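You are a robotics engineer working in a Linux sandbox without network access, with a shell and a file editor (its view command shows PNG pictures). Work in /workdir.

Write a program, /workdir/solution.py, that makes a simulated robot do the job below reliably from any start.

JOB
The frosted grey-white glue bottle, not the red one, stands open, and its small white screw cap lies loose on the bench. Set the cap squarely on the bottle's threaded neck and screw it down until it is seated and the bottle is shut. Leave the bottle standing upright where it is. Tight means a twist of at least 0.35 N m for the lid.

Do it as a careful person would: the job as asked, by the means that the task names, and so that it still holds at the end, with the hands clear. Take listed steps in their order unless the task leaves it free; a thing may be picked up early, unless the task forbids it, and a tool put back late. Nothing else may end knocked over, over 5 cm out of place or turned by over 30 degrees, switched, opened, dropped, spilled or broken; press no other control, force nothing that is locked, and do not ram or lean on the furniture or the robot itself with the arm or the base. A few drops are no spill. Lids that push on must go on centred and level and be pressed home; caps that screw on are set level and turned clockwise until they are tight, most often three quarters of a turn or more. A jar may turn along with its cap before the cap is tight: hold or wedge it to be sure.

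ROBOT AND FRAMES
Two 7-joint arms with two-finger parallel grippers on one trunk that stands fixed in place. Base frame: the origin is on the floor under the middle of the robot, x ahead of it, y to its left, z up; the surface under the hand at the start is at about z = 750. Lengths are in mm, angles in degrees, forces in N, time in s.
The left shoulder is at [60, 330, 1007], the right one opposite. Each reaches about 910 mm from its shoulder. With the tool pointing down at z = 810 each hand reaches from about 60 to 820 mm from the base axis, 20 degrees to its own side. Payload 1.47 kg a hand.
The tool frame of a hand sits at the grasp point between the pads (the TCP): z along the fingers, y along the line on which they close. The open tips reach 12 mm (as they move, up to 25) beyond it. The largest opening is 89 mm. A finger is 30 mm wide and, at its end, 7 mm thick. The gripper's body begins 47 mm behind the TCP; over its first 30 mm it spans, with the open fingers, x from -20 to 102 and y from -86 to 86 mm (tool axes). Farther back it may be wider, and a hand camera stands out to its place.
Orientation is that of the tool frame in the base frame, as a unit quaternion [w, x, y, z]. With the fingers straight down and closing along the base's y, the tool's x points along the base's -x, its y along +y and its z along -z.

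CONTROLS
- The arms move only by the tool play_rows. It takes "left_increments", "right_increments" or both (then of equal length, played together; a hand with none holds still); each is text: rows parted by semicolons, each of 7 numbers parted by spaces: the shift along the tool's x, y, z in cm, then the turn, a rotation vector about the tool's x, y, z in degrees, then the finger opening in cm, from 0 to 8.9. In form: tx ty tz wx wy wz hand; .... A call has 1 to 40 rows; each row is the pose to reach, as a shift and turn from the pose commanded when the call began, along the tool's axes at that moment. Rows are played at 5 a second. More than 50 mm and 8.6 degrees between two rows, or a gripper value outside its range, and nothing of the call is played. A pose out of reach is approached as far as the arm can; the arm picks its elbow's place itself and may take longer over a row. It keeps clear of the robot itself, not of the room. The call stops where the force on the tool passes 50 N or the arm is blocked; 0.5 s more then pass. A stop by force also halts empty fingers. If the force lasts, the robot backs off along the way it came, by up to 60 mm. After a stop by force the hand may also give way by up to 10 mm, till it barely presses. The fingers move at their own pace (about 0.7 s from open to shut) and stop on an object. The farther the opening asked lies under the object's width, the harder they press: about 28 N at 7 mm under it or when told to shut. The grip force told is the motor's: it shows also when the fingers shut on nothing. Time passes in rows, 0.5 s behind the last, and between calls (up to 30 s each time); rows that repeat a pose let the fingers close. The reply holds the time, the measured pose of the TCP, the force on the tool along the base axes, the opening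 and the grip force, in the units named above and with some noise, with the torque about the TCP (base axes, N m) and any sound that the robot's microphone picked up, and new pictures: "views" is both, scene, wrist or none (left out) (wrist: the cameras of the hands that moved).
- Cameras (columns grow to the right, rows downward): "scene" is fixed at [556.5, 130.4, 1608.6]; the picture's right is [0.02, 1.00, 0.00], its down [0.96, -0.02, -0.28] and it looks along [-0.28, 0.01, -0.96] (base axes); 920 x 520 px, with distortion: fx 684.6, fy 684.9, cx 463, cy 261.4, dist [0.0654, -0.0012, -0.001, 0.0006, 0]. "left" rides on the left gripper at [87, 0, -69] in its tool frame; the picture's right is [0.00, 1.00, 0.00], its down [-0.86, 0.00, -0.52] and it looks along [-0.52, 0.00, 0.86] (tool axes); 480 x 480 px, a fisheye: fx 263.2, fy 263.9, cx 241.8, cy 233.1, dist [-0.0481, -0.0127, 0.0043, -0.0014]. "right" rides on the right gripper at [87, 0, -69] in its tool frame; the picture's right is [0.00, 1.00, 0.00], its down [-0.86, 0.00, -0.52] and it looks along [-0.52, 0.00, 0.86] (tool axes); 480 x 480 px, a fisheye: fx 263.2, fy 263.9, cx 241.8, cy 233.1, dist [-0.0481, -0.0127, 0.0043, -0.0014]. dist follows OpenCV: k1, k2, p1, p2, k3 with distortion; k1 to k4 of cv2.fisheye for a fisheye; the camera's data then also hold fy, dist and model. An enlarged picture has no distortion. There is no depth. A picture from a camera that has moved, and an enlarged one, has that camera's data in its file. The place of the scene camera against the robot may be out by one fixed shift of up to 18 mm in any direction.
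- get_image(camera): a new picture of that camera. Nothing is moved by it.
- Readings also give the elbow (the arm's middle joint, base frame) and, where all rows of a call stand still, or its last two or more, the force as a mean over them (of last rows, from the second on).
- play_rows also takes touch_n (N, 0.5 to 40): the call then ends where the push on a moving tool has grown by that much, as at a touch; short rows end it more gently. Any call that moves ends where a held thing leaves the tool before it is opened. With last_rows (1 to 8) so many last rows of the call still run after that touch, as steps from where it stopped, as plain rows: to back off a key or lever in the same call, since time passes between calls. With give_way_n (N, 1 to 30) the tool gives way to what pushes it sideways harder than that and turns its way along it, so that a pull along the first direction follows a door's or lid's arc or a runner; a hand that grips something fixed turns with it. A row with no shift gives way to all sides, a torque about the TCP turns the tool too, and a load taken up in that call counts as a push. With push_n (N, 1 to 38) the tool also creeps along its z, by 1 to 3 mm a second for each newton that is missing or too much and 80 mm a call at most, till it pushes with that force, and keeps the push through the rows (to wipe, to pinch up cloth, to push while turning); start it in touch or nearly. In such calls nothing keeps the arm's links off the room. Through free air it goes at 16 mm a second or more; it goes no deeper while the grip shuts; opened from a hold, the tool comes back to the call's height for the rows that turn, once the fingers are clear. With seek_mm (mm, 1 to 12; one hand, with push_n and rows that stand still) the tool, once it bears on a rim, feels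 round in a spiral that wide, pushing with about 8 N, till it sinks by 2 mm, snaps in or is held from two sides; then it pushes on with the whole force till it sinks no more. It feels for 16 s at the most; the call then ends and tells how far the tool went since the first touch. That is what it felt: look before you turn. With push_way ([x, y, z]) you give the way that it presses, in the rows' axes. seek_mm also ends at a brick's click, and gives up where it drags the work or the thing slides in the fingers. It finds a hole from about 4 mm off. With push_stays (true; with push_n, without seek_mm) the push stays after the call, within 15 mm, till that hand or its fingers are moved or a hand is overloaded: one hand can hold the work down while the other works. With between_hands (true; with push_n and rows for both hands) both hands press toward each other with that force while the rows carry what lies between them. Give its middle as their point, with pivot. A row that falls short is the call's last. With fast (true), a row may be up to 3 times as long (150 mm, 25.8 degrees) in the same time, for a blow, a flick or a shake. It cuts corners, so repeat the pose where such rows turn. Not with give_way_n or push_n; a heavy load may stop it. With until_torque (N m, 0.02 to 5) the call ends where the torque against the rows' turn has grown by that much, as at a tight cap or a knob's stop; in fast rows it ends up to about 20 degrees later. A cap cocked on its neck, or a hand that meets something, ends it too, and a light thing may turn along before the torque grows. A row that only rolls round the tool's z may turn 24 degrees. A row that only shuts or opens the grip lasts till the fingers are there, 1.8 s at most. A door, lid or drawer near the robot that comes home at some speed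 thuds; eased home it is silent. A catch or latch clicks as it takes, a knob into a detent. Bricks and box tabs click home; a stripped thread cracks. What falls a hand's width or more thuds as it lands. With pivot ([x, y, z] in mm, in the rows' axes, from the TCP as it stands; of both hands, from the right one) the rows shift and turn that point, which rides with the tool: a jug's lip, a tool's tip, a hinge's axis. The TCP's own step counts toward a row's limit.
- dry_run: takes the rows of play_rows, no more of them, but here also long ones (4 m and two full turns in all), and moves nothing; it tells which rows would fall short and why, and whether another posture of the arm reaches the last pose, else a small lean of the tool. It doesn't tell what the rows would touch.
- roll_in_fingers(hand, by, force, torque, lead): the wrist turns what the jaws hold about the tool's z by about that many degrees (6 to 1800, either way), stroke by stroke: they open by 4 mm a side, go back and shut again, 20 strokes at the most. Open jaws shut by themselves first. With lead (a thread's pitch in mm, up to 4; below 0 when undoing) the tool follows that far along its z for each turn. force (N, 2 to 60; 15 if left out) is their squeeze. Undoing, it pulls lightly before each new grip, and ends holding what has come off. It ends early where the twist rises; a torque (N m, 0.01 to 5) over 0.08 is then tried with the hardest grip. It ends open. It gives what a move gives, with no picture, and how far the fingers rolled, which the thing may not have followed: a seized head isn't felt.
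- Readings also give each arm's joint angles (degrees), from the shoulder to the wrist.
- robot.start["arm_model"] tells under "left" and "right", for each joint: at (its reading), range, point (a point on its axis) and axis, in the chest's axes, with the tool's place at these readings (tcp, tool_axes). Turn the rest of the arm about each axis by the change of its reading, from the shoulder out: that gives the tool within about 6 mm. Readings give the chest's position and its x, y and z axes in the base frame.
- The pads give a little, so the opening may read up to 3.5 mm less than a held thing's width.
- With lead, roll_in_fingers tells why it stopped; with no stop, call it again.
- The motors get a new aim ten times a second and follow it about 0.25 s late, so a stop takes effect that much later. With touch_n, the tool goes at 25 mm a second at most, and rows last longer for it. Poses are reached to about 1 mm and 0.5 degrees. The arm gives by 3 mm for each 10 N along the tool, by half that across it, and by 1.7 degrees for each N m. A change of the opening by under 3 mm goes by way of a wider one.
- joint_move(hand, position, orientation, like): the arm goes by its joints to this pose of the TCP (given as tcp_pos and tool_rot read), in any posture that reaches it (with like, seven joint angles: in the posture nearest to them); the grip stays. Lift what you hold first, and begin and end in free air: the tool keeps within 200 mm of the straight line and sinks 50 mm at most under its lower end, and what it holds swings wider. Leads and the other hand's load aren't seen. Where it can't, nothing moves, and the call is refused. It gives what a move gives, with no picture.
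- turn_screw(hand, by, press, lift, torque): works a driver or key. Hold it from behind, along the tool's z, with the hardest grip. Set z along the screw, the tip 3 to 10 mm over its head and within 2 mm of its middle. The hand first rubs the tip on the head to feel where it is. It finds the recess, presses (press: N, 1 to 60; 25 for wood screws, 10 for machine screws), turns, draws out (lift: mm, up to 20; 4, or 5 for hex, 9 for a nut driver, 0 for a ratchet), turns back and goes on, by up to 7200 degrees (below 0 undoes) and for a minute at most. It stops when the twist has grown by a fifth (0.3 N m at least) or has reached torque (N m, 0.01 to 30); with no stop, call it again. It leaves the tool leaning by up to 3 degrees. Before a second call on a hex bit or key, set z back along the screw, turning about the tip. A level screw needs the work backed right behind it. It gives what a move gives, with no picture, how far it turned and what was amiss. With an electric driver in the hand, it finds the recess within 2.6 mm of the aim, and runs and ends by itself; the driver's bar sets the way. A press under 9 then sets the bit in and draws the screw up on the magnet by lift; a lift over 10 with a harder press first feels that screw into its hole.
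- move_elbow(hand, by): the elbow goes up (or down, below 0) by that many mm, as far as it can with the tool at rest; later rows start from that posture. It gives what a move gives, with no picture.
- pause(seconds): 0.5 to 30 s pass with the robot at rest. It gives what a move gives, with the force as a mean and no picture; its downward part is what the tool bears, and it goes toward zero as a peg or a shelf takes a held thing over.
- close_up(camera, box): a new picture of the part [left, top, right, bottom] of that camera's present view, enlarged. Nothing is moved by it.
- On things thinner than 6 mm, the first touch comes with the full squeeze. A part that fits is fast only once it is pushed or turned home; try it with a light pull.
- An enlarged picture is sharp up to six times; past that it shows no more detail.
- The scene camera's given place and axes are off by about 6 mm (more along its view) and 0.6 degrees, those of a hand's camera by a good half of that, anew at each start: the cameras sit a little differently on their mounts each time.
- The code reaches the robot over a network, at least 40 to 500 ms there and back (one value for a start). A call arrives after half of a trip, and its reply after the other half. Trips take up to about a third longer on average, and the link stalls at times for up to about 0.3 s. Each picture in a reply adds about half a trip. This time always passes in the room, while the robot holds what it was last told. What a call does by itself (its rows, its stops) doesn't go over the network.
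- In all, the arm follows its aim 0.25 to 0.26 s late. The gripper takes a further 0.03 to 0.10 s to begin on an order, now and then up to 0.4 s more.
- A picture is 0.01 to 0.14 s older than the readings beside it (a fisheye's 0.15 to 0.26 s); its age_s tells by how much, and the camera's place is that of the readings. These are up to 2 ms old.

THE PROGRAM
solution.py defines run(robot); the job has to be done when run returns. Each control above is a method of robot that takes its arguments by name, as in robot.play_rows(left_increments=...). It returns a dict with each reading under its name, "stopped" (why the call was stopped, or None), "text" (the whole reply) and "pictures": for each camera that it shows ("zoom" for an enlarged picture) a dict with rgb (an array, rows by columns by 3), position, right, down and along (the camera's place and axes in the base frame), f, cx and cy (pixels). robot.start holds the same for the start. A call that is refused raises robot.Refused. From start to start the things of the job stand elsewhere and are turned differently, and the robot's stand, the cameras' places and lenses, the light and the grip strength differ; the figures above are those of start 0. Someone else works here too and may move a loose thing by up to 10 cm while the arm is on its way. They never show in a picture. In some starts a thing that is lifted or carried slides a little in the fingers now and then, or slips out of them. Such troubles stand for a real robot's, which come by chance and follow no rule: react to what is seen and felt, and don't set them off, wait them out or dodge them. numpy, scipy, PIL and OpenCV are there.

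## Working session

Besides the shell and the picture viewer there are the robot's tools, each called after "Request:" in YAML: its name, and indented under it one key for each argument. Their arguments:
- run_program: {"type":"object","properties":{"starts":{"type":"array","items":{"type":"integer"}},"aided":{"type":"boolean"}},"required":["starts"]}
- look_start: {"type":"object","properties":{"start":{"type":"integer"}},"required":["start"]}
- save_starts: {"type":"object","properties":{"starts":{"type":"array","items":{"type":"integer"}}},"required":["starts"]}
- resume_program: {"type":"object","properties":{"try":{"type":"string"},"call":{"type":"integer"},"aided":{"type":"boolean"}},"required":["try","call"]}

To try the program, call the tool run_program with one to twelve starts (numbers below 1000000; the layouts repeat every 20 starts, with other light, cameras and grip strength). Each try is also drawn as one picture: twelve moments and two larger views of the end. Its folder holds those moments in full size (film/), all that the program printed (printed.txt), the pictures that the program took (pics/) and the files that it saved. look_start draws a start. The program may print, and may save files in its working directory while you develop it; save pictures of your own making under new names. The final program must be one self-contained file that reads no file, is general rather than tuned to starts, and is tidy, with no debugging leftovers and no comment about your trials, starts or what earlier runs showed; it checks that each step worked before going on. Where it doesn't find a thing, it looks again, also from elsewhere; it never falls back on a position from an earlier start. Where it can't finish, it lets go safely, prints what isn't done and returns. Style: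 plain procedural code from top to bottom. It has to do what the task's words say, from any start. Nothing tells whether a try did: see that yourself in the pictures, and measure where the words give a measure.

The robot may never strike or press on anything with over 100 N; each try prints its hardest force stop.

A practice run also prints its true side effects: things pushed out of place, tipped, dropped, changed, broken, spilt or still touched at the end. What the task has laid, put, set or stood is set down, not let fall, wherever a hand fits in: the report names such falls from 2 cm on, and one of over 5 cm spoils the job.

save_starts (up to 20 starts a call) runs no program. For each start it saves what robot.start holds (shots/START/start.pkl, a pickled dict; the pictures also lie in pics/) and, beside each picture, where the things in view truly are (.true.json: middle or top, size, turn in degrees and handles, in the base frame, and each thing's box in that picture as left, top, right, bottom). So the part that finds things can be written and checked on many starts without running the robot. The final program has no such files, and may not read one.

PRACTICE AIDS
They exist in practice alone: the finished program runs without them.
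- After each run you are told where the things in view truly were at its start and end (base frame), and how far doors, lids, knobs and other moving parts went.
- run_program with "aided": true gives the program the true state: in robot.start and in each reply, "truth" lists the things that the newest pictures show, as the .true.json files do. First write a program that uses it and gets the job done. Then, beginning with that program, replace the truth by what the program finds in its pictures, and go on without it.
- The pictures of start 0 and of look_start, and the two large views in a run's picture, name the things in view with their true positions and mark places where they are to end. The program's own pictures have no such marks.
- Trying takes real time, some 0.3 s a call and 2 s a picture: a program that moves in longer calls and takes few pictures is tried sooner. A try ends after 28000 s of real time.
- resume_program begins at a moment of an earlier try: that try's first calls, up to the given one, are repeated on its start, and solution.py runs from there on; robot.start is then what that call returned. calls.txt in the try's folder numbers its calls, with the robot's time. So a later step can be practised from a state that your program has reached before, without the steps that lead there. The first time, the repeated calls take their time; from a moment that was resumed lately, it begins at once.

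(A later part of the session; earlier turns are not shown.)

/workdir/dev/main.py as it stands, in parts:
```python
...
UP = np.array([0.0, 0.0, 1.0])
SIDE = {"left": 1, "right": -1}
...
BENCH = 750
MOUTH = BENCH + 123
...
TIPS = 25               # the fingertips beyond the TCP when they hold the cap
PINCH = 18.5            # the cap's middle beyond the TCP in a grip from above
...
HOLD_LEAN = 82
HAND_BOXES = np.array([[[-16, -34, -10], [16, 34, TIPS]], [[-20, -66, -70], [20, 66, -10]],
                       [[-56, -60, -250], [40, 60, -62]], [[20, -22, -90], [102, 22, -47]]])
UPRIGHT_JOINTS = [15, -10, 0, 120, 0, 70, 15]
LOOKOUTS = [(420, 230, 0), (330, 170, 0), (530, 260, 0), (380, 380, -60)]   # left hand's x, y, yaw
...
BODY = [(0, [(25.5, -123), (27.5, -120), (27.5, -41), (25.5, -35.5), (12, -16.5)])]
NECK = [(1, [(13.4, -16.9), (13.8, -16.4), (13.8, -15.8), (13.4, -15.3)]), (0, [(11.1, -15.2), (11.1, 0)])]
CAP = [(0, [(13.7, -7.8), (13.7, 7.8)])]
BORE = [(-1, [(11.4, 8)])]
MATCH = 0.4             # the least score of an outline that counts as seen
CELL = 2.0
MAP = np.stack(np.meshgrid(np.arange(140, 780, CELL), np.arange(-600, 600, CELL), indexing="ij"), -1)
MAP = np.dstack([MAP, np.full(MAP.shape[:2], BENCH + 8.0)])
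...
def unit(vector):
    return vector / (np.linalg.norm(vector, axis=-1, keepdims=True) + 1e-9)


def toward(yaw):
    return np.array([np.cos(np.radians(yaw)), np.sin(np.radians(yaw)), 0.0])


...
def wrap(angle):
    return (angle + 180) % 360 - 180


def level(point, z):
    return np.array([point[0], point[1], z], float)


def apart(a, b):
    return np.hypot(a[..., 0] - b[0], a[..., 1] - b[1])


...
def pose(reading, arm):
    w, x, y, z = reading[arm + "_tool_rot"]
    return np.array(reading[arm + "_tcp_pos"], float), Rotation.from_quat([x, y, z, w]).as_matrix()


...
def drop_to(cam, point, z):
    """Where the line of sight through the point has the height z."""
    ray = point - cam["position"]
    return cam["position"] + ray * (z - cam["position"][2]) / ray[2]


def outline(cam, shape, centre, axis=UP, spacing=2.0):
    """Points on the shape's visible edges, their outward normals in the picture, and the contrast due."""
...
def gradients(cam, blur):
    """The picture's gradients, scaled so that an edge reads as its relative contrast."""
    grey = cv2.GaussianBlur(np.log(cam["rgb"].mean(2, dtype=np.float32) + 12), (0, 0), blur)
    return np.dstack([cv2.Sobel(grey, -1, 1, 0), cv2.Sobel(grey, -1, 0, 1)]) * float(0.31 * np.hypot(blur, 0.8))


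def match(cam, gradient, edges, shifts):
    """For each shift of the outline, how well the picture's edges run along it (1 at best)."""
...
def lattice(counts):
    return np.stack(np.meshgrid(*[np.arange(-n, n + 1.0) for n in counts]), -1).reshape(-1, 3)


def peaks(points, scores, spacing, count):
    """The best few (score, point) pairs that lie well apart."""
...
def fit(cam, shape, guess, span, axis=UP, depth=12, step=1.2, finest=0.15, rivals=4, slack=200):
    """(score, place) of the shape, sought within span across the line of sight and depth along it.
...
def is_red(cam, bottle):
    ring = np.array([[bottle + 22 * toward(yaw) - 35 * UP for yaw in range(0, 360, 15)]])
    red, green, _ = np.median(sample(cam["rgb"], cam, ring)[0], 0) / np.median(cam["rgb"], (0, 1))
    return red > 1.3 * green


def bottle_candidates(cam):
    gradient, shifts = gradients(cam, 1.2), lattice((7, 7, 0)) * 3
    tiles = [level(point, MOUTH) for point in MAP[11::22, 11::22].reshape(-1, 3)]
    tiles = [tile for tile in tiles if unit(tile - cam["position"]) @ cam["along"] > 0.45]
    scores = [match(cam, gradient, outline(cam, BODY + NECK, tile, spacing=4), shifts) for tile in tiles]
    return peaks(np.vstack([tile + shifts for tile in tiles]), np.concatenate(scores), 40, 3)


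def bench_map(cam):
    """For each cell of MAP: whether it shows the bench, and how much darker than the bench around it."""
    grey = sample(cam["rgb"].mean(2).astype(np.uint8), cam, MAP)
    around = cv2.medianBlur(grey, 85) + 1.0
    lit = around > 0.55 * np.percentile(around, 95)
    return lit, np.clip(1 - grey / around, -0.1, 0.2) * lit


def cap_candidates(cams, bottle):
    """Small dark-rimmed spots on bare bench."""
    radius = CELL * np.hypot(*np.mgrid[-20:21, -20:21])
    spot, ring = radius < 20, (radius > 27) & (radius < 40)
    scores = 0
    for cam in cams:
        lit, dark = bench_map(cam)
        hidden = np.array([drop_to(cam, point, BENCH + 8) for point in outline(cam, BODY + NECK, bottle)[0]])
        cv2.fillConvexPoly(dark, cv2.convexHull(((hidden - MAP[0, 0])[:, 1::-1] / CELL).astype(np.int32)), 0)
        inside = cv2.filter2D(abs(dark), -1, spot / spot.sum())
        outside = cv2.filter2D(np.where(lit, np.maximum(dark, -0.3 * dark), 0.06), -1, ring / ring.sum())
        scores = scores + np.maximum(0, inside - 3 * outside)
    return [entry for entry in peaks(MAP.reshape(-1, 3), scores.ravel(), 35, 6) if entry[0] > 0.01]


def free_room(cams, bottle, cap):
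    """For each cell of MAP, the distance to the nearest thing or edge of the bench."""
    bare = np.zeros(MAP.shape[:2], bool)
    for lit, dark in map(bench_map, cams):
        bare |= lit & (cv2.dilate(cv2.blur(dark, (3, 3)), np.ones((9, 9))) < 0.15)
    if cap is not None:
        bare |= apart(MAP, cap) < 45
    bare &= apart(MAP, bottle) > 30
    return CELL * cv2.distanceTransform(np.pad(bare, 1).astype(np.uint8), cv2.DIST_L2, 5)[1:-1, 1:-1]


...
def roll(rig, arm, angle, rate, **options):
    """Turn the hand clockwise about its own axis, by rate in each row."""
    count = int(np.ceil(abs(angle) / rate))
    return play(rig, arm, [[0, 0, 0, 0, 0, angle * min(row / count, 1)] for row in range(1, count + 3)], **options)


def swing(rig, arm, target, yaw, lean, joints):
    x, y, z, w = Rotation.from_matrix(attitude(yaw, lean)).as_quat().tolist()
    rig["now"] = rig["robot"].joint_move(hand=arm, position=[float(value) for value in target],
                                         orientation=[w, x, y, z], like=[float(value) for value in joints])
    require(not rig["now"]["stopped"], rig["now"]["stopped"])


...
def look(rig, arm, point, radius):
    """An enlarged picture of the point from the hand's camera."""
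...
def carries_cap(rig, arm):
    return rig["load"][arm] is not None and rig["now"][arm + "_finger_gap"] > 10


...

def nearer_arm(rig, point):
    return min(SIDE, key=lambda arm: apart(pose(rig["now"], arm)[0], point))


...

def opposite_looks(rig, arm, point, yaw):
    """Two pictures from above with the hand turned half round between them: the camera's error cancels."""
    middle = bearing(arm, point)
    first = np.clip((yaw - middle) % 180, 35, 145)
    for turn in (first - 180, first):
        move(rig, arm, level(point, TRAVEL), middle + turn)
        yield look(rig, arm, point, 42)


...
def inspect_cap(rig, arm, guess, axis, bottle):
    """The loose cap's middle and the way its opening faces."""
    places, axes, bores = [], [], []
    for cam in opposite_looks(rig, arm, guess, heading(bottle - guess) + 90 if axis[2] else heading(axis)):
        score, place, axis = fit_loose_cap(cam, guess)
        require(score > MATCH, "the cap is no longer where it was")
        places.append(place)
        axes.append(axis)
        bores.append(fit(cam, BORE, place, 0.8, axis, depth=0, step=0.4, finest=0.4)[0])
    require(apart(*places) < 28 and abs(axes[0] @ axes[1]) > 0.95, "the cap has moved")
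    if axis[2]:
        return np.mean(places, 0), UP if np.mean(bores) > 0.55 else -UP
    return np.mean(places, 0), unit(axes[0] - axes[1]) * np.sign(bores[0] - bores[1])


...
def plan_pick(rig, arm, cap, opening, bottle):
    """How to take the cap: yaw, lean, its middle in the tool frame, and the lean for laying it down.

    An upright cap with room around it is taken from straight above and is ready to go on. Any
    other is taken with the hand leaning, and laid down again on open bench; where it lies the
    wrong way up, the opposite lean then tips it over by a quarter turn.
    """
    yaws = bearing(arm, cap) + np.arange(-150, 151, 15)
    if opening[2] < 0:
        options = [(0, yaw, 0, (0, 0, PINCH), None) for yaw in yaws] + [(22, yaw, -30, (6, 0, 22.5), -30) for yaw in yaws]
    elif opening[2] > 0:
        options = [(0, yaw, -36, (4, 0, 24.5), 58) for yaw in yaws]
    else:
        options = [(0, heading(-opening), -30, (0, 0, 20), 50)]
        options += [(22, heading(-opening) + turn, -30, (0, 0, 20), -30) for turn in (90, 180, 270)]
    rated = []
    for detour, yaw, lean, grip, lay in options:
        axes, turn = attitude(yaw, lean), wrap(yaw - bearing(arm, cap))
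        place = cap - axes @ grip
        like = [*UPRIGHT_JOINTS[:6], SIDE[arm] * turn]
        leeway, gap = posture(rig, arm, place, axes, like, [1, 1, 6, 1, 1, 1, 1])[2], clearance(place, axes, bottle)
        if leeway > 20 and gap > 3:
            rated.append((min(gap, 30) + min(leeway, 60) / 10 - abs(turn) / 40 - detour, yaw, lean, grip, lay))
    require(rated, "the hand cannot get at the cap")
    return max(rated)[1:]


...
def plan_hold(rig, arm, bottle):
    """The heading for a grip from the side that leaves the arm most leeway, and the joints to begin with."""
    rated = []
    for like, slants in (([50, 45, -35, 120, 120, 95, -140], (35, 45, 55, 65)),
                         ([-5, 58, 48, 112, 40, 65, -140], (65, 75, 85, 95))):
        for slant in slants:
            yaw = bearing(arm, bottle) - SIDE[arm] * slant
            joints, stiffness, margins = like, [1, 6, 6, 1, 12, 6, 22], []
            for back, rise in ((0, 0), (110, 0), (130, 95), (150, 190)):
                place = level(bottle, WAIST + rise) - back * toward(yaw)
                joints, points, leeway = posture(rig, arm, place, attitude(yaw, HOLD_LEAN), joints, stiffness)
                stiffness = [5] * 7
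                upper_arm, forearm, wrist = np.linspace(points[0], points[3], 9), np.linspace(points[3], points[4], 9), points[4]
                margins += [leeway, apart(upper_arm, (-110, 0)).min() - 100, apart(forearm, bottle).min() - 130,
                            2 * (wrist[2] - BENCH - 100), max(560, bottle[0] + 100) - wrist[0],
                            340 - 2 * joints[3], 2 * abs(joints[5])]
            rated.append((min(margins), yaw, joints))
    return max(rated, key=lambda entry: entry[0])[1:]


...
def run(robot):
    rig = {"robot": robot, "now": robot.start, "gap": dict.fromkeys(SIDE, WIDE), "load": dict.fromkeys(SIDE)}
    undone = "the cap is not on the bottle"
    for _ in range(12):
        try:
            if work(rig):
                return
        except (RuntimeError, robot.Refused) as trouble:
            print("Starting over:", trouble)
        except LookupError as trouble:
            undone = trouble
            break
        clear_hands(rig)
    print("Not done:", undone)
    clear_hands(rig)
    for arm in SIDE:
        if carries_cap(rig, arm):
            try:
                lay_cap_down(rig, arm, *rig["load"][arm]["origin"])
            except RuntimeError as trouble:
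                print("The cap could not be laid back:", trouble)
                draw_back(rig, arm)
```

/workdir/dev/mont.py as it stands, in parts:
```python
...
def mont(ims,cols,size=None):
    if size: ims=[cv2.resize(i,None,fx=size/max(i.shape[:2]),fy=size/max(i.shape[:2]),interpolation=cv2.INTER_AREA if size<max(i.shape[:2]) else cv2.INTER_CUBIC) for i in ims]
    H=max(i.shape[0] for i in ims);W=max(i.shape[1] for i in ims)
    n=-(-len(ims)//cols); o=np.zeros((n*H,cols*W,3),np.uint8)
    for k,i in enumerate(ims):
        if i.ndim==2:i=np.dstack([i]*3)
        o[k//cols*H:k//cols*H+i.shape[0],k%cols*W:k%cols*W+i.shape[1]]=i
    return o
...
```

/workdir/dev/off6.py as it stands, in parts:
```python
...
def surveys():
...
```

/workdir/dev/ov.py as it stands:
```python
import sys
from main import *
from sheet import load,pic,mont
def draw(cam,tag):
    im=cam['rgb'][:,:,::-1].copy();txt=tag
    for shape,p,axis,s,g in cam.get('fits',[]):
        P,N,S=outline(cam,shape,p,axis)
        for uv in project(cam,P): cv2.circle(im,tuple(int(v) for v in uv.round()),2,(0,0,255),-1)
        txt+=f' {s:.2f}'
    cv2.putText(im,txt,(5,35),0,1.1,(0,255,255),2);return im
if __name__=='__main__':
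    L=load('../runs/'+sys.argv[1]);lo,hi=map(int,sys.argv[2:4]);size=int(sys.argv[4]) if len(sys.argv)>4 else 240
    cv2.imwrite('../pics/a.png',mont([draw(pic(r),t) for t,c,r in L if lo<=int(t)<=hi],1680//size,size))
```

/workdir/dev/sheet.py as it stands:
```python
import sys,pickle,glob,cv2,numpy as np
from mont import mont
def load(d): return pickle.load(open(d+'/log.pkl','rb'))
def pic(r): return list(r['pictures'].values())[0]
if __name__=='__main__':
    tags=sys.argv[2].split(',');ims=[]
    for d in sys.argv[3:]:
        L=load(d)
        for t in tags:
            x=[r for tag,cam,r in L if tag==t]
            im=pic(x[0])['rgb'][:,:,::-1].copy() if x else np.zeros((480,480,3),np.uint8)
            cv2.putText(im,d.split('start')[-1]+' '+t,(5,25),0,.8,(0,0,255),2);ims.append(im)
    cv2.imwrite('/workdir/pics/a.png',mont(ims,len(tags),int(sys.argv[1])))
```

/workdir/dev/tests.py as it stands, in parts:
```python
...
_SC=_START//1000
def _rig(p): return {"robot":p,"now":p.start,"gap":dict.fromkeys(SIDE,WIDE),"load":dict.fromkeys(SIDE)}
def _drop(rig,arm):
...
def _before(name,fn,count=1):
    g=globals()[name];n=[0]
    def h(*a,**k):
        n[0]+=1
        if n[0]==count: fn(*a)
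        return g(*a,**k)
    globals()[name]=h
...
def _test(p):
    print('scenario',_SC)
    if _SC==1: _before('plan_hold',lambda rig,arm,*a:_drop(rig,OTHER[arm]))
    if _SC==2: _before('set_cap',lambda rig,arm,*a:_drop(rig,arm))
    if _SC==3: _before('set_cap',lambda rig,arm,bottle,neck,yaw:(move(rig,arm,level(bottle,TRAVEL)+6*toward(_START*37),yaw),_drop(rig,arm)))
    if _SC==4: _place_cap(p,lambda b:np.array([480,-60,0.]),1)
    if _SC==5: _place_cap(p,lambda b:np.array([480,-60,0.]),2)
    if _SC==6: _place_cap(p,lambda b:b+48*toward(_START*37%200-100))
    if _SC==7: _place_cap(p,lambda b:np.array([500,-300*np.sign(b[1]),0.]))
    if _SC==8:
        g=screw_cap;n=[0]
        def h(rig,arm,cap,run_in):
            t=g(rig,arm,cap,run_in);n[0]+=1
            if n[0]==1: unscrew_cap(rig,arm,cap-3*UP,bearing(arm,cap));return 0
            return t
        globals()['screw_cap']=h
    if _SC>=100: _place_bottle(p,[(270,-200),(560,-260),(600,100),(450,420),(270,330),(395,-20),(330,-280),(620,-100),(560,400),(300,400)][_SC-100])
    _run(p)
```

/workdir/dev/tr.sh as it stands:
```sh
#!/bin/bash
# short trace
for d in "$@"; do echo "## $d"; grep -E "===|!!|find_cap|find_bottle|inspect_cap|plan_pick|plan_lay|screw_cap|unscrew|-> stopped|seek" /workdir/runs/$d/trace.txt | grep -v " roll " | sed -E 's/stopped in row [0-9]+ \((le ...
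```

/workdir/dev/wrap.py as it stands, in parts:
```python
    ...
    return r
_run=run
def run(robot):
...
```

```bash
cd /workdir/dev; python3 - <<'E'
s=open('/workdir/dev/main.py').read()
def rep(a,b,n=1):
    global s
    assert s.count(a)==n,(a,s.count(a))
    s=s.replace(a,b)
def block(start,end,new):
    global s
    i=s.index(start);j=s.index(end,i) if end else len(s)
    s=s[:i]+new+s[j:]
block('HAND_BOXES =','UPRIGHT_JOINTS','''HAND_BOXES = np.array([[[-16, 14, -10], [16, 34, TIPS]], [[-16, -34, -10], [16, -14, TIPS]],
                       [[-20, -66, -70], [20, 66, -10]], [[-56, -60, -250], [40, 60, -62]],
                       [[20, -22, -90], [102, 22, -47]]])
''')
rep("fit(cam, BORE, place, 0.8,","fit(cam, BORE, place, 1.2,")
rep("UP if np.mean(bores) > 0.55 else","UP if np.mean(bores) > MATCH else")
block('def bottle_candidates','def bench_map','''def scan(cam, shape, z, step):
    """Places all over the bench, at the height z, and how well the shape fits at each."""
    gradient, shifts = gradients(cam, 0.4 * step), lattice((21 // step + 1, 21 // step + 1, 0)) * step
    tiles = [level(point, z) for point in MAP[11::22, 11::22].reshape(-1, 3)]
    tiles = [tile for tile in tiles if unit(tile - cam["position"]) @ cam["along"] > 0.45]
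    scores = [match(cam, gradient, outline(cam, shape, tile, spacing=4), shifts) for tile in tiles]
    return np.vstack([tile + shifts for tile in tiles]), np.concatenate(scores)


''')
block('def cap_candidates','def free_room','''def cap_candidates(cams, bottle):
    """Places worth a closer look, taken by turns: small dark-rimmed spots on bare bench, and cap-like outlines."""
    radius = CELL * np.hypot(*np.mgrid[-20:21, -20:21])
    spot, ring = radius < 20, (radius > 27) & (radius < 40)
    spots, outlines = 0, []
    for cam in cams:
        lit, dark = bench_map(cam)
        hidden = np.array([drop_to(cam, point, BENCH + 8) for point in outline(cam, BODY + NECK, bottle)[0]])
        hidden = cv2.convexHull(((hidden - MAP[0, 0])[:, 1::-1] / CELL).astype(np.int32))
        cv2.fillConvexPoly(dark, hidden, 0)
        inside = cv2.filter2D(abs(dark), -1, spot / spot.sum())
        outside = cv2.filter2D(np.where(lit, np.maximum(dark, -0.3 * dark), 0.06), -1, ring / ring.sum())
        spots = spots + np.maximum(0, inside - 3 * outside)
        outlines += [(score, place) for score, place in peaks(*scan(cam, CAP, BENCH + 8, 2), 35, 8)
                     if cv2.pointPolygonTest(hidden, ((place - MAP[0, 0])[1::-1] / CELL).tolist(), False) < 0]
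    guesses = []
    for pair in zip(peaks(MAP.reshape(-1, 3), spots.ravel(), 35, 6), sorted(outlines, key=lambda entry: -entry[0])):
        guesses += [place for _, place in pair if all(apart(place, other) > 12 for other in guesses)]
    return guesses


''')
block('def nearer_arm','def opposite_looks','''def watchers(cams, point):
    """The arms whose cameras look down on the point steeply enough, the nearer one first."""
    distances = sorted((apart(point, cam["position"]), arm) for arm, cam in zip(SIDE, cams))
    return [arm for distance, arm in distances if distance < 400]


def find_bottle(rig, cams):
    """The middle of the open bottle's mouth, confirmed in an enlarged picture, or None."""
    guesses = [entry for cam in cams for entry in peaks(*scan(cam, BODY + NECK, MOUTH, 3), 40, 3)]
    for _, guess in sorted(guesses, key=lambda entry: -entry[0]):
        for arm in watchers(cams, guess):
            cam = look(rig, arm, guess - 25 * UP, 65)
            score, place = fit(cam, NECK, guess, 18, finest=0.3)
            if score > MATCH and not is_red(cam, place):
                return drop_to(cam, place, MOUTH)
    return None


def find_cap(rig, cams, bottle):
    """The loose cap's middle and axis, confirmed in an enlarged picture, or None."""
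    for guess in cap_candidates(cams, bottle):
        for arm in watchers(cams, guess):
            score, place, axis = fit_loose_cap(look(rig, arm, guess, 45), guess)
            if score > MATCH + 0.15 and apart(place, bottle) > 30:
                return place, axis
    return None


def survey(rig):
    """Look over the bench, from one place after another, for the bottle and for the cap unless it is in hand."""
    for x, y, yaw in np.roll(LOOKOUTS, -rig["setbacks"], 0):
        for arm in sorted(SIDE, key=lambda arm: SIDE[arm] * pose(rig["now"], arm)[0][1]):
            swing(rig, arm, [x, y * SIDE[arm], 1060], yaw * SIDE[arm], 0, UPRIGHT_JOINTS)
        cams = [rig["robot"].get_image(camera=arm)["pictures"][arm] for arm in SIDE]
        bottle = find_bottle(rig, cams)
        if bottle is None:
            continue
        if any(carries_cap(rig, arm) for arm in SIDE):
            return bottle, None, free_room(cams, bottle, None)
        cap = find_cap(rig, cams, bottle)
        if cap is not None:
            return bottle, cap, free_room(cams, bottle, cap[0])
    raise LookupError("the open glue bottle is not to be seen" if bottle is None else "the loose cap is not to be seen")


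''')
rep('''        options = [(0, yaw, 0, (0, 0, PINCH), None) for yaw in yaws] + [(22, yaw, -30, (6, 0, 22.5), -30) for yaw in yaws]
''','''        options = [(0, yaw, 0, (0, 0, PINCH), None) for yaw in yaws]
        options += [(22, yaw, -30, (2, 0, 24.5), -30) for yaw in yaws]
''')
rep('''        if leeway > 20 and gap > 3:
            rated.append((min(gap, 30) + min(leeway, 60) / 10 - abs(turn) / 40 - detour, yaw, lean, grip, lay))''',
'''        if leeway > 20 and gap > 0:
            rating = min(gap, 30) + 2 * min(gap, 8) + min(leeway, 60) / 10 - abs(turn) / 40 - detour
            rated.append((rating, yaw, lean, grip, lay))''')
rep("return max(rated)[1:]","return max(rated, key=lambda entry: entry[0])[1:]")
rep('''"load": dict.fromkeys(SIDE)}''','''"load": dict.fromkeys(SIDE),
           "setbacks": 0}''')
rep('''            print("Starting over:", trouble)
''','''            print("Starting over:", trouble)
            rig["setbacks"] += 1
''')
open('/workdir/dev/main.py','w').write(s)
t=open('/workdir/dev/tests.py').read()
t=t.replace('"load":dict.fromkeys(SIDE)}','"load":dict.fromkeys(SIDE),"setbacks":0}')
open('/workdir/dev/tests.py','w').write(t)
w=open('/workdir/dev/wrap.py').read()
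w=w.replace("_run=run","""_flc=fit_loose_cap
def fit_loose_cap(cam,guess):
    r=_flc(cam,guess);_S['sc'][-1]=r[0];cam['fits'][-1]=(CAP,r[1],r[2],r[0],guess);return r
_run=run""")
open('/workdir/dev/wrap.py','w').write(w)
E
python3 - <<'E'
import time
from off6 import *
for d,t,cams,cap,tilt,b in surveys():
    t0=time.time();g=cap_candidates(cams,b)
    print(d,t,tilt,next((i for i,p in enumerate(g) if apart(p,cap)<20),None),len(g),round(time.time()-t0,1),end=' | ')
print()
for d,ts in (('014_start2005',(90,98,100)),('014_start3000',(88,96,98)),('014_start4008',(36,43,45)),('015_start6008',(34,41,43))):
    for t,c,r in load('../runs/'+d):
        if int(t) in ts: cam=pic(r);print(d,t,round(float(fit_loose_cap(cam,cam['fits'][0][4])[0]),2),end=' | ')
E
```

```text
/012_start0 3 0 0 10 4.1 | /012_start1 3 0 0 11 3.5 | 012_start11 3 0 0 11 3.6 | 012_start15 3 0 0 11 4.4 | 012_start16 3 0 0 11 3.7 | 012_start18 3 0 0 11 4.1 | 012_start19 3 0 0 9 4.1 | /012_start4 3 0 0 10 4.2 | 4_start1002 3 0 0 10 4.0 | 4_start1002 45 0 0 11 4.4 | 4_start2005 3 0 0 11 4.3 | 4_start2005 54 180 0 11 4.3 | 4_start2005 87 90 0 11 3.7 | 4_start2005 121 0 0 11 4.3 | 4_start3000 3 0 0 11 3.9 | 4_start3000 54 180 0 11 4.0 | 4_start3000 85 90 0 11 3.9 | 4_start3000 116 0 0 11 4.3 | 4_start4008 3 0 0 10 3.8 | 4_start4008 33 90 0 10 3.0 | 4_start4008 62 0 0 10 3.9 | 4_start8011 3 0 0 11 3.0 | start100019 3 0 0 10 3.0 | start101006 3 0 0 10 3.5 | start102010 3 0 0 11 4.1 | start103017 3 0 0 11 3.2 | start104004 3 0 0 10 4.4 | 5_start6008 3 0 0 11 4.1 | 5_start6008 31 0 1 10 3.1 | 5_start6009 3 0 0 11 2.8 | 5_start6009 35 0 1 11 2.8 | 5_start6009 65 0 1 12 3.2 | 5_start7010 3 0 0 11 2.7 | 5_start7010 34 0 1 11 2.7 | 5_start7010 70 0 0 11 2.9 | 
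014_start2005 90 0.59 | 014_start2005 98 0.72 | 014_start2005 100 0.66 | 014_start3000 88 0.66 | 014_start3000 96 0.72 | 014_start3000 98 0.68 | 014_start4008 36 0.64 | 014_start4008 43 0.69 | 014_start4008 45 0.68 | 015_start6008 34 0.42 | 015_start6008 41 0.27 | 015_start6008 43 0.48 | 
```

```bash
cd /workdir/dev; sed -i 's/score > MATCH + 0.15 and/score > MATCH + 0.12 and/' main.py; python3 - <<'E'
t=open('/workdir/dev/tests.py').read()
t=t.replace("    if _SC>=100:","""    def lie(name,fn):
        g=globals()[name];n=[0]
        def h(*a,**k):
            r=g(*a,**k);n[0]+=1
            return fn(r) if n[0]==1 else r
        globals()[name]=h
    d=toward(_START*53)
    if _SC==10: lie('survey',lambda r:(r[0]+30*d,(r[1][0]+60*d,r[1][1]),r[2]))
    if _SC==11: lie('locate',lambda r:r+70*d)
    if _SC==12: lie('inspect_cap',lambda r:(r[0]+30*d,r[1]))
    if _SC==13: lie('inspect_cap',lambda r:(r[0]+11*d,r[1]))
    if _SC==14: lie('locate',lambda r:r+14*d)
    if _SC==15:
        def boom(*a): raise LookupError('staged')
        _before('cap_bottle',boom)
    if _SC==16: lie('locate',lambda r:r+26*d)
    if _SC>=100:""")
open('/workdir/dev/tests.py','w').write(t)
E
cat main.py wrap.py tests.py > ../solution.py
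```

```text
(no output)
```

Request:
run_program:
  starts: [6008,10013,11015,12003,13000,13012,14018,16009,15016]
  aided: true

```text
start 6008: the program crashed; ended at 56 s after 21 calls; force stops 0; side effects: none; picture: runs/016_start6008/film.png
truly, at the start (base frame, mm): glue bottle middle [475.0, 172.0, 811.0], turned -53.0 degrees; lid middle [470.0, -70.0, 758.0], turned 90.0 degrees; lid middle [700.0, 150.0, 878.0], turned 46.0 degrees; glue-stained reject hull middle [743.0, -34.0, 767.0], turned 152.0 degrees; glue remover bottle middle [700.0, 150.0, 816.0], turned 46.0 degrees; bag of spare wheels middle [642.0, 282.0, 754.0]; tank hull middle [760.0, 5.0, 759.0], turned 151.0 degrees; frosted plastic cup middle [659.0, 383.0, 793.0], turned 90.0 degrees; domed cream lid middle [716.0, 291.0, 779.0], turned 90.0 degrees; hand cream pot middle [716.0, 291.0, 759.0], turned 90.0 degrees
truly, at the end (base frame, mm): glue bottle middle [475.0, 172.0, 811.0], turned -53.0 degrees; lid middle [700.0, 150.0, 878.0], turned 46.0 degrees; glue remover bottle middle [700.0, 150.0, 816.0], turned 46.0 degrees; bag of spare wheels middle [642.0, 282.0, 754.0]; lid middle [540.0, -33.0, 758.0], turned 8.0 degrees; domed cream lid middle [716.0, 291.0, 779.0], turned 90.0 degrees; hand cream pot middle [716.0, 291.0, 759.0], turned 90.0 degrees; hair tie middle [717.0, 294.0, 752.0]; frosted plastic cup middle [659.0, 383.0, 793.0], turned 90.0 degrees; tank hull middle [760.0, 5.0, 759.0], turned 151.0 degrees; glue-stained reject hull middle [743.0, -34.0, 767.0], turned 152.0 degrees; taped toothpick middle [801.0, 189.0, 752.0], turned -173.0 degrees; wheel dish middle [793.0, 280.0, 757.0], turned 90.0 degrees; mud flap middle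 [738.0, 379.0, 754.0], turned -171.0 degrees; mud flap middle [746.0, 371.0, 752.0], turned -138.0 degrees; mud flap middle [747.0, 372.0, 754.0], turned 10.0 degrees
truly, parts that move: dial turns from 0 (shut) to 355 (open) degrees: 0 at the start, 0 to 0 on the way, 0 at the end
scenario 6
seek 0 []
Traceback (most recent call last):
  File "solution.py", line 799, in run
    try: globals().get('_test',_run)(p)
         ~~~~~~~~~~~~~~~~~~~~~~~~~~~^^^
  File "solution.py", line 854, in _test
    if _SC==6: _place_cap(p,lambda b:b+48*toward(_START*37%200-100))
               ~~~~~~~~~~^^^^^^^^^^^^^^^^^^^^^^^^^^^^^^^^^^^^^^^^^^^
  File "solution.py", line 839, in _place_cap
    lay_cap_down(rig,arm,level(spot,BENCH+14)-attitude(yaw2,lay)@grip,yaw2,lay)
    ~~~~~~~~~~~~^^^^^^^^^^^^^^^^^^^^^^^^^^^^^^^^^^^^^^^^^^^^^^^^^^^^^^^^^^^^^^^
  File "solution.py", line 550, in lay_cap_down
    move(rig, arm, level(place, TRAVEL), yaw, lean)
    ~~~~^^^^^^^^^^^^^^^^^^^^^^^^^^^^^^^^^^^^^^^^^^^
  File "solution.py", line 344, in move
    require(not stopped, stopped)
    ~~~~~~~^^^^^^^^^^^^^^^^^^^^^^
  File "solution.py", line 49, in require
    raise RuntimeError(complaint)
RuntimeError: stopped in row 11 (left hand): the held thing left the tool; the commanded pose is now the measured one

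start 10013: the program ran to its end; ended at 225 s after 84 calls; force stops 0; side effects: none; picture: runs/016_start10013/film.png
truly, at the start (base frame, mm): glue bottle middle [458.0, 87.0, 811.0], turned 133.0 degrees; lid middle [520.0, -20.0, 758.0], turned 90.0 degrees; lid middle [750.0, 200.0, 878.0], turned 46.0 degrees; glue remover bottle middle [750.0, 200.0, 816.0], turned 46.0 degrees; bag of spare wheels middle [692.0, 332.0, 754.0]; dial middle [660.0, -460.0, 798.0], turned to 0.0 degrees (shut 0.0, open 355.0)
truly, at the end (base frame, mm): glue bottle middle [457.0, 87.0, 811.0], turned 133.0 degrees; lid middle [457.0, 87.0, 869.0], turned 147.0 degrees; lid middle [750.0, 200.0, 878.0], turned 46.0 degrees; glue remover bottle middle [750.0, 200.0, 816.0], turned 46.0 degrees; bag of spare wheels middle [692.0, 332.0, 754.0]; glue-stained reject hull middle [793.0, 16.0, 767.0], turned 152.0 degrees; tank hull middle [810.0, 55.0, 759.0], turned 151.0 degrees; domed cream lid middle [766.0, 341.0, 779.0], turned 90.0 degrees; hand cream pot middle [766.0, 341.0, 759.0], turned 90.0 degrees; hair tie middle [767.0, 344.0, 752.0]
truly, parts that move: dial turns from 0 (shut) to 355 (open) degrees: 0 at the start, 0 to 0 on the way, 0 at the end; drying fan vanes turns from 0 (shut) to 180 (open) degrees: 0 at the start, 0 to 0 on the way, 0 at the end
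scenario 10
Starting over: the bottle is no longer where it was
seek 0 ['0.56']

start 11015: the program ran to its end; ended at 203 s after 84 calls; force stops 0; side effects: none; picture: runs/016_start11015/film.png
truly, at the start (base frame, mm): glue bottle middle [485.0, 96.0, 811.0], turned -141.0 degrees; lid middle [470.0, -70.0, 758.0], turned 90.0 degrees; lid middle [700.0, 150.0, 878.0], turned 46.0 degrees; bag of spare wheels middle [642.0, 282.0, 754.0]; frosted plastic cup middle [659.0, 383.0, 793.0], turned 90.0 degrees; glue remover bottle middle [700.0, 150.0, 816.0], turned 46.0 degrees; domed cream lid middle [716.0, 291.0, 779.0], turned 90.0 degrees; masking tape middle [595.0, 520.0, 762.0], turned 90.0 degrees; hand cream pot middle [716.0, 291.0, 759.0], turned 90.0 degrees; hair tie middle [717.0, 294.0, 752.0]; taped flap dish middle [747.0, 394.0, 756.0], turned 90.0 degrees; glue-stained reject hull middle [743.0, -34.0, 767.0], turned 152.0 degrees; wheel dish middle [793.0, 280.0, 757.0], turned 90.0 degrees
truly, at the end (base frame, mm): glue bottle middle [485.0, 97.0, 811.0], turned -142.0 degrees; lid middle [485.0, 97.0, 869.0], turned -175.0 degrees; lid middle [700.0, 150.0, 878.0], turned 46.0 degrees; glue remover bottle middle [700.0, 150.0, 816.0], turned 46.0 degrees; bag of spare wheels middle [642.0, 282.0, 754.0]; domed cream lid middle [716.0, 291.0, 779.0], turned 90.0 degrees; hand cream pot middle [716.0, 291.0, 759.0], turned 90.0 degrees; hair tie middle [717.0, 294.0, 752.0]; frosted plastic cup middle [659.0, 383.0, 793.0], turned 90.0 degrees; taped toothpick middle [801.0, 189.0, 752.0], turned -173.0 degrees; wheel dish middle [793.0, 280.0, 757.0], turned 90.0 degrees; glue needle middle [870.0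, 194.0, 788.0], turned 91.0 degrees; taped flap dish middle [747.0, 394.0, 756.0], turned 90.0 degrees; taped glue well middle [873.0, 200.0, 769.0], turned 90.0 degrees
truly, parts that move: dial turns from 0 (shut) to 355 (open) degrees: 0 at the start, 0 to 0 on the way, 0 at the end; drying fan vanes turns from 0 (shut) to 180 (open) degrees: 0 at the start, 0 to 0 on the way, 0 at the end
scenario 11
Starting over: the bottle is no longer where it was
seek 0 ['0.52']

start 12003: the program ran to its end; ended at 284 s after 117 calls; force stops 0; side effects: none; picture: runs/016_start12003/film.png
truly, at the start (base frame, mm): glue bottle middle [441.0, 48.0, 811.0], turned 145.0 degrees; lid middle [470.0, -120.0, 758.0], turned 90.0 degrees; lid middle [700.0, 100.0, 878.0], turned 46.0 degrees; bag of spare wheels middle [642.0, 232.0, 754.0]; glue remover bottle middle [700.0, 100.0, 816.0], turned 46.0 degrees
truly, at the end (base frame, mm): glue bottle middle [442.0, 48.0, 811.0], turned 144.0 degrees; lid middle [442.0, 48.0, 869.0], turned 154.0 degrees; lid middle [700.0, 100.0, 878.0], turned 46.0 degrees; glue remover bottle middle [700.0, 100.0, 816.0], turned 46.0 degrees; bag of spare wheels middle [642.0, 232.0, 754.0]; glue-stained reject hull middle [744.0, -84.0, 767.0], turned 152.0 degrees; domed cream lid middle [716.0, 241.0, 779.0], turned 90.0 degrees; tank hull middle [760.0, -45.0, 759.0], turned 151.0 degrees; hand cream pot middle [716.0, 241.0, 759.0], turned 90.0 degrees; hair tie middle [717.0, 244.0, 752.0]; frosted plastic cup middle [659.0, 333.0, 793.0], turned 90.0 degrees; taped toothpick middle [801.0, 139.0, 752.0], turned -173.0 degrees; wheel dish middle [793.0, 230.0, 757.0], turned 90.0 degrees
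scenario 12
Starting over: the cap is no longer under the hand
seek 0 ['0.53']

start 13000: the program ran to its end; ended at 160 s after 72 calls; force stops 0; side effects: none; picture: runs/016_start13000/film.png
truly, at the start (base frame, mm): glue bottle middle [493.0, 156.0, 811.0], turned -89.0 degrees; lid middle [700.0, 200.0, 878.0], turned 46.0 degrees; lid middle [470.0, -20.0, 758.0], turned 90.0 degrees; bag of spare wheels middle [642.0, 332.0, 754.0]; glue remover bottle middle [700.0, 200.0, 816.0], turned 46.0 degrees; frosted plastic cup middle [659.0, 433.0, 793.0], turned 90.0 degrees; domed cream lid middle [716.0, 341.0, 779.0], turned 90.0 degrees; hand cream pot middle [716.0, 341.0, 759.0], turned 90.0 degrees; hair tie middle [717.0, 344.0, 752.0]; masking tape middle [595.0, 570.0, 762.0], turned 90.0 degrees
truly, at the end (base frame, mm): glue bottle middle [493.0, 156.0, 811.0], turned -90.0 degrees; lid middle [493.0, 156.0, 869.0], turned 143.0 degrees; lid middle [700.0, 200.0, 878.0], turned 46.0 degrees; glue remover bottle middle [700.0, 200.0, 816.0], turned 46.0 degrees; bag of spare wheels middle [642.0, 332.0, 754.0]; glue-stained reject hull middle [743.0, 16.0, 767.0], turned 152.0 degrees; domed cream lid middle [716.0, 341.0, 779.0], turned 90.0 degrees; tank hull middle [760.0, 55.0, 759.0], turned 151.0 degrees; hand cream pot middle [716.0, 341.0, 759.0], turned 90.0 degrees; hair tie middle [717.0, 344.0, 752.0]; frosted plastic cup middle [659.0, 433.0, 793.0], turned 90.0 degrees; taped toothpick middle [801.0, 239.0, 752.0], turned -173.0 degrees; wheel dish middle [793.0, 330.0, 757.0], turned 90.0 degrees; hatch cover middle [717.0, 432.0, 752.0], turned 90.0 degrees; mud flap middle [738.0, 429.0,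 754.0], turned -171.0 degrees; mud flap middle [746.0, 421.0, 752.0], turned -138.0 degrees
truly, parts that move: dial turns from 0 (shut) to 355 (open) degrees: 0 at the start, 0 to 0 on the way, 0 at the end; drying fan vanes turns from 0 (shut) to 180 (open) degrees: 0 at the start, 0 to 0 on the way, 0 at the end; drying fan speed dial turns from 0 (shut) to 120 (open) degrees: 0 at the start, 0 to 0 on the way, 0 at the end
scenario 13
seek 0 ['0.56']

start 13012: the program ran to its end; ended at 167 s after 82 calls; force stops 0; side effects: none; picture: runs/016_start13012/film.png
truly, at the start (base frame, mm): glue bottle middle [331.0, -7.0, 811.0], turned -102.0 degrees; lid middle [700.0, 150.0, 878.0], turned 46.0 degrees; glue remover bottle middle [700.0, 150.0, 816.0], turned 46.0 degrees; bag of spare wheels middle [642.0, 282.0, 754.0]; lid middle [470.0, -70.0, 758.0], turned 90.0 degrees; frosted plastic cup middle [659.0, 383.0, 793.0], turned 90.0 degrees; domed cream lid middle [716.0, 291.0, 779.0], turned 90.0 degrees; hand cream pot middle [716.0, 291.0, 759.0], turned 90.0 degrees; hair tie middle [717.0, 294.0, 752.0]; masking tape middle [595.0, 520.0, 762.0], turned 90.0 degrees; wheel dish middle [793.0, 280.0, 757.0], turned 90.0 degrees; taped flap dish middle [747.0, 394.0, 756.0], turned 90.0 degrees; dial middle [610.0, -510.0, 798.0], turned to 0.0 degrees (shut 0.0, open 355.0); tank hull middle [760.0, 5.0, 759.0], turned 151.0 degrees; glue-stained reject hull middle [743.0, -34.0, 767.0], turned 152.0 degrees; curing timer middle [610.0, -510.0, 767.0], turned 100.0 degrees
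truly, at the end (base frame, mm): glue bottle middle [332.0, -7.0, 811.0], turned -102.0 degrees; lid middle [332.0, -7.0, 869.0], turned -141.0 degrees; glue remover bottle middle [700.0, 150.0, 816.0], turned 46.0 degrees; bag of spare wheels middle [642.0, 282.0, 754.0]; domed cream lid middle [716.0, 291.0, 779.0], turned 90.0 degrees; frosted plastic cup middle [659.0, 383.0, 793.0], turned 90.0 degrees; hand cream pot middle [716.0, 291.0, 759.0], turned 90.0 degrees; hair tie middle [717.0, 294.0, 752.0]; glue-stained reject hull middle [743.0, -34.0, 767.0], turned 152.0 degrees
truly, parts that move: dial turns from 0 (shut) to 355 (open) degrees: 0 at the start, 0 to 0 on the way, 0 at the end
scenario 13
seek 1 ['0.56']

start 14018: the program ran to its end; ended at 502 s after 208 calls; force stops 0; side effects: none; picture: runs/016_start14018/film.png
truly, at the start (base frame, mm): glue bottle middle [472.0, 202.0, 811.0], turned -165.0 degrees; lid middle [470.0, -20.0, 758.0], turned 90.0 degrees; lid middle [700.0, 200.0, 878.0], turned 46.0 degrees; glue-stained reject hull middle [743.0, 16.0, 767.0], turned 152.0 degrees; bag of spare wheels middle [642.0, 332.0, 754.0]; glue remover bottle middle [700.0, 200.0, 816.0], turned 46.0 degrees; tank hull middle [760.0, 55.0, 759.0], turned 151.0 degrees; frosted plastic cup middle [659.0, 433.0, 793.0], turned 90.0 degrees
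truly, at the end (base frame, mm): glue bottle middle [472.0, 202.0, 811.0], turned -165.0 degrees; lid middle [472.0, 202.0, 869.0], turned 90.0 degrees; lid middle [700.0, 200.0, 878.0], turned 46.0 degrees; glue remover bottle middle [700.0, 200.0, 816.0], turned 46.0 degrees; bag of spare wheels middle [642.0, 332.0, 754.0]; domed cream lid middle [716.0, 341.0, 779.0], turned 90.0 degrees; hand cream pot middle [716.0, 341.0, 759.0], turned 90.0 degrees; frosted plastic cup middle [659.0, 433.0, 793.0], turned 90.0 degrees; hair tie middle [717.0, 344.0, 752.0]; glue-stained reject hull middle [743.0, 16.0, 767.0], turned 152.0 degrees; tank hull middle [760.0, 55.0, 759.0], turned 151.0 degrees; wheel dish middle [793.0, 330.0, 757.0], turned 90.0 degrees; taped toothpick middle [801.0, 239.0, 752.0], turned -173.0 degrees; taped flap dish middle [747.0, 444.0, 756.0], turned 90.0 degrees; glue needle middle [870.0, 244.0, 788.0], turned 91.0 degrees; masking tape middle [595.0, 570.0, 762.0], turned 90.0 degrees
truly, parts that move: dial turns from 0 (shut) to 355 (open) degrees: 0 at the start, 0 to 0 on the way, 0 at the end; drying fan vanes turns from 0 (shut) to 180 (open) degrees: 0 at the start, 0 to 0 on the way, 0 at the end; drying fan speed dial turns from 0 (shut) to 120 (open) degrees: 0 at the start, 0 to 0 on the way, 0 at the end
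scenario 14
Starting over: the cap has fallen
seek 1 ['0.58']

start 16009: the program ran to its end; ended at 231 s after 93 calls; force stops 0; side effects: none; picture: runs/016_start16009/film.png
truly, at the start (base frame, mm): glue bottle middle [333.0, -123.0, 811.0], turned -159.0 degrees; lid middle [470.0, -70.0, 758.0], turned 90.0 degrees; lid middle [700.0, 150.0, 878.0], turned 46.0 degrees; drying fan vanes middle [483.0, -693.0, 1015.0], turned to 0.0 degrees (shut 0.0, open 180.0); glue remover bottle middle [700.0, 150.0, 816.0], turned 46.0 degrees
truly, at the end (base frame, mm): glue bottle middle [332.0, -123.0, 811.0], turned -159.0 degrees; lid middle [332.0, -123.0, 869.0], turned -153.0 degrees; lid middle [700.0, 150.0, 878.0], turned 46.0 degrees; glue remover bottle middle [700.0, 150.0, 816.0], turned 46.0 degrees; glue-stained reject hull middle [743.0, -34.0, 767.0], turned 152.0 degrees; tank hull middle [760.0, 5.0, 759.0], turned 151.0 degrees; bag of spare wheels middle [642.0, 282.0, 754.0]
truly, parts that move: drying fan vanes turns from 0 (shut) to 180 (open) degrees: 0 at the start, 0 to 0 on the way, 0 at the end; dial turns from 0 (shut) to 355 (open) degrees: 0 at the start, 0 to 0 on the way, 0 at the end
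scenario 16
Starting over: the bottle is no longer where it was
seek 1 ['0.53']

start 15016: the program ran to its end; ended at 110 s after 43 calls; force stops 1, the hardest at 68 N; side effects: glue bottle/cap is still touched; picture: runs/016_start15016/film.png
truly, at the start (base frame, mm): glue bottle middle [430.0, 201.0, 811.0], turned 168.0 degrees; masking tape middle [645.0, 470.0, 762.0], turned 90.0 degrees; frosted plastic cup middle [709.0, 333.0, 793.0], turned 90.0 degrees; lid middle [520.0, -120.0, 758.0], turned 90.0 degrees; bag of spare wheels middle [692.0, 232.0, 754.0]; reject bin middle [695.0, 620.0, 813.0], turned 90.0 degrees; domed cream lid middle [766.0, 241.0, 779.0], turned 90.0 degrees; lid middle [750.0, 100.0, 878.0], turned 46.0 degrees; mud flap middle [788.0, 329.0, 754.0], turned -171.0 degrees; mud flap middle [790.0, 347.0, 752.0], turned 16.0 degrees; mud flap middle [787.0, 330.0, 752.0], turned 122.0 degrees; hand cream pot middle [766.0, 241.0, 759.0], turned 90.0 degrees; taped flap dish middle [797.0, 344.0, 756.0], turned 90.0 degrees; mud flap middle [797.0, 338.0, 754.0], turned 121.0 degrees; hair tie middle [767.0, 244.0, 752.0]; mud flap middle [797.0, 322.0, 754.0], turned 10.0 degrees
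truly, at the end (base frame, mm): glue bottle middle [430.0, 201.0, 811.0], turned 168.0 degrees; lid middle [533.0, 57.0, 931.0], turned 75.0 degrees; lid middle [750.0, 100.0, 878.0], turned 46.0 degrees; glue remover bottle middle [750.0, 100.0, 816.0], turned 46.0 degrees; bag of spare wheels middle [692.0, 232.0, 754.0]; domed cream lid middle [766.0, 241.0, 779.0], turned 90.0 degrees; glue-stained reject hull middle [794.0, -84.0, 767.0], turned 152.0 degrees; hand cream pot middle [766.0, 241.0, 759.0], turned 90.0 degrees; tank hull middle [810.0, -45.0, 759.0], turned 151.0 degrees; hair tie middle [767.0, 244.0, 752.0]; frosted plastic cup middle [709.0, 333.0, 793.0], turned 90.0 degrees; spare wheel middle [827.0, 206.0, 753.0], turned 90.0 degrees; rolled tape stub middle [815.0, 246.0, 754.0], turned 93.0 degrees; armour plate middle [825.0, 231.0, 752.0], turned 130.0 degrees; spare wheel middle [851.0, 182.0, 751.0], turned 90.0 degrees; taped toothpick middle [851.0, 139.0, 752.0], turned -173.0 degrees
scenario 15
Not done: staged
The cap could not be laid back: stopped in row 11 (left hand): the force on the tool passed its limit at 68 N (the readings are from after the stop) (hand on the other arm); the commanded pose is now the measured one
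seek 0 []
```

```bash
cd /workdir; grep -A16 "fingers  right 0 -> 5" runs/016_start14018/trace.txt | head -18 | sed -E 's/stopped in row [0-9]+ \((left|right) hand\): //; s/ Tz.*//' | cut -c1-190; dev/tr.sh 016_start14018 | tail -n 22 | cut -c1-130; cd dev; python3 - <<'E'
from ov import *
L=load('../runs/016_start14018')
ims=[draw(pic(r),t) for t,c,r in L if 36<=int(t)<=62 and c=='right' and 'fits' in pic(r)]
cv2.imwrite('../pics/a.png',mont(ims[:10],5,330))
E
```

```text
99 #39 fingers  right 0 -> 54.10 [473.8, 182.3, 812.3] F[0.2, -0.4, -0.1]
99 #40 see  right [472.6, 188.0, 873.0] -> [473.0, 203.9, 872.7] sc(0.71) true g[472, 202, 812]/0 l[354, 239, 932]/1
106 #45 see  right [473.3, 204.2, 894.8] -> [473.3, 201.4, 895.0] sc(0.50) true g[472, 202, 812]/0 l[473, 188, 895]/0
111 #49 see  right [472.2, 205.8, 884.9] -> [473.3, 197.9, 884.1] sc(0.37) true g[472, 202, 812]/0 l[472, 190, 886]/0
114 #52 see  right [472.1, 211.3, 886.4] -> [473.4, 205.6, 885.5] sc(0.42) true g[472, 202, 812]/0 l[472, 195, 887]/1
117 #55 see  right [471.4, 209.9, 886.7] -> [472.5, 208.2, 885.1] sc(0.40) true g[472, 202, 812]/0 l[471, 194, 887]/0
122 #59 see  right [472.0, 205.9, 888.1] -> [474.0, 202.2, 886.7] sc(0.41) true g[472, 202, 812]/0 l[472, 190, 888]/0
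128 #62 glide  left [471.2, 191.6, 886.7] 276.46 -> the force on the tool changed by as much [470.3, 191.5, 899.5] F[0.0, -0.8, -0.1]
128 #63 see  right [470.6, 207.4, 880.7] -> [472.2, 203.9, 878.3] sc(0.39) true g[472, 202, 812]/0 l[471, 191, 881]/1
146 seek None [[2.0, 5.1, 0.0]]
146 #65 see  right [473.2, 212.4, 880.6] -> [474.3, 206.3, 879.2] sc(0.40) true g[472, 202, 811]/0 l[473, 196, 881]/1
149 #67 fingers  left 46 -> 46.10 [472.6, 197.0, 897.4] F[-0.2, 0.0, 0.5]
153 #70 fingers  right 89 -> 88.80 [473.7, 182.4, 812.3] F[1.2, -0.3, -0.4]
155 #71 glide  right [483.9, 92.9, 812.3] 96.52 82.22 -> None [483.9, 92.5, 811.7] F[-0.1, 0.3, -1.0]
165 #77 find_bottle  -> [469.6, 198.4, 873.0] sc(0.58,0.73) true g[472, 202, 811]/0 l[514, 214, 758]/180
165 #79 find_cap  [469.6, 198.4, 873.0] -> ([515.0, 210.8, 758.0],[0.0, 0.0, 1.0]) sc(0.42,0.63) true g[472, 202, 811]/0 l[514, 214, 758]/180
196 #84 locate  left [469.6, 198.4, 873.0] -> [472.0, 202.3, 873.0] sc(0.61,0.71) true g[472, 202, 811]/0 l[514, 214, 758]/180
--
55 #16 inspect_cap  left -> ([469.7, -19.9, 758.0],[-0.0, -0.0, -1.0]) sc(0.76,0.04,0.78,0.03) true l[470, -20, 758]/0
55 #16 plan_pick  left -> (-40.50,0,(0,0,18.50),None) 
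128 #62 glide  left -> touch [470.3, 191.5, 899.5] F[0.0, -0.8, -0.1]
146 seek None [[2.0, 5.1, 0.0]]
165 #77 find_bottle  -> [469.6, 198.4, 873.0] sc(0.58,0.73) true l[514, 214, 758]/180
165 #79 find_cap -> ([515.0, 210.8, 758.0],[0.0, 0.0, 1.0]) sc(0.42,0.63) true l[514, 214, 758]/180
212 #88 inspect_cap  left -> ([513.6, 213.9, 758.0],[0.0, 0.0, 1.0]) sc(0.84,0.85,0.84,0.78) true l[514, 214, 758]/180
212 #88 plan_pick  left -> (15.65,-36,(4,0,24.50),58) 
235 #97 plan_lay  left -> ([434.2, -11.5, 773.6],30.05,58) 
245 #100 glide  left -> touch [434.2, -11.1, 776.2] F[-0.7, 1.1, 1.4]
258 #108 find_bottle  -> [469.9, 198.4, 873.0] sc(0.72) true l[455, -3, 764]/90
258 #109 find_cap -> ([455.7, -4.3, 764.0],[-0.9, -0.5, -0.0]) sc(0.69) true l[455, -3, 764]/90
305 #119 inspect_cap  left -> ([454.4, -3.3, 764.0],[-0.9, -0.5, -0.0]) sc(0.68,0.65,0.65,0.30) true l[455, -3, 764]/90
305 #119 plan_pick  left -> (30.00,-30,(0,0,20),50) 
326 #128 plan_lay  left -> ([440.7, -7.7, 776.9],30.05,50) 
336 #131 glide  left -> touch [439.8, -8.5, 777.8] F[-0.1, 0.1, 0.9]
348 #139 find_bottle  -> [469.9, 198.4, 873.0] sc(0.72) true l[449, -4, 758]/0
348 #140 find_cap -> ([450.2, -5.5, 758.0],[0.0, 0.0, 1.0]) sc(0.82) true l[449, -4, 758]/0
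397 #150 inspect_cap  left -> ([448.7, -4.0, 758.0],[-0.0, -0.0, -1.0]) sc(0.76,0.06,0.76,0.03) true l[449, -4, 758]/0
397 #150 plan_pick  left -> (-40.67,0,(0,0,18.50),None) 
449 #179 glide  left -> touch [472.1, 201.4, 890.4] F[-0.5, -0.9, 0.0]
494 #203 screw_cap  left -> 0.58 
```

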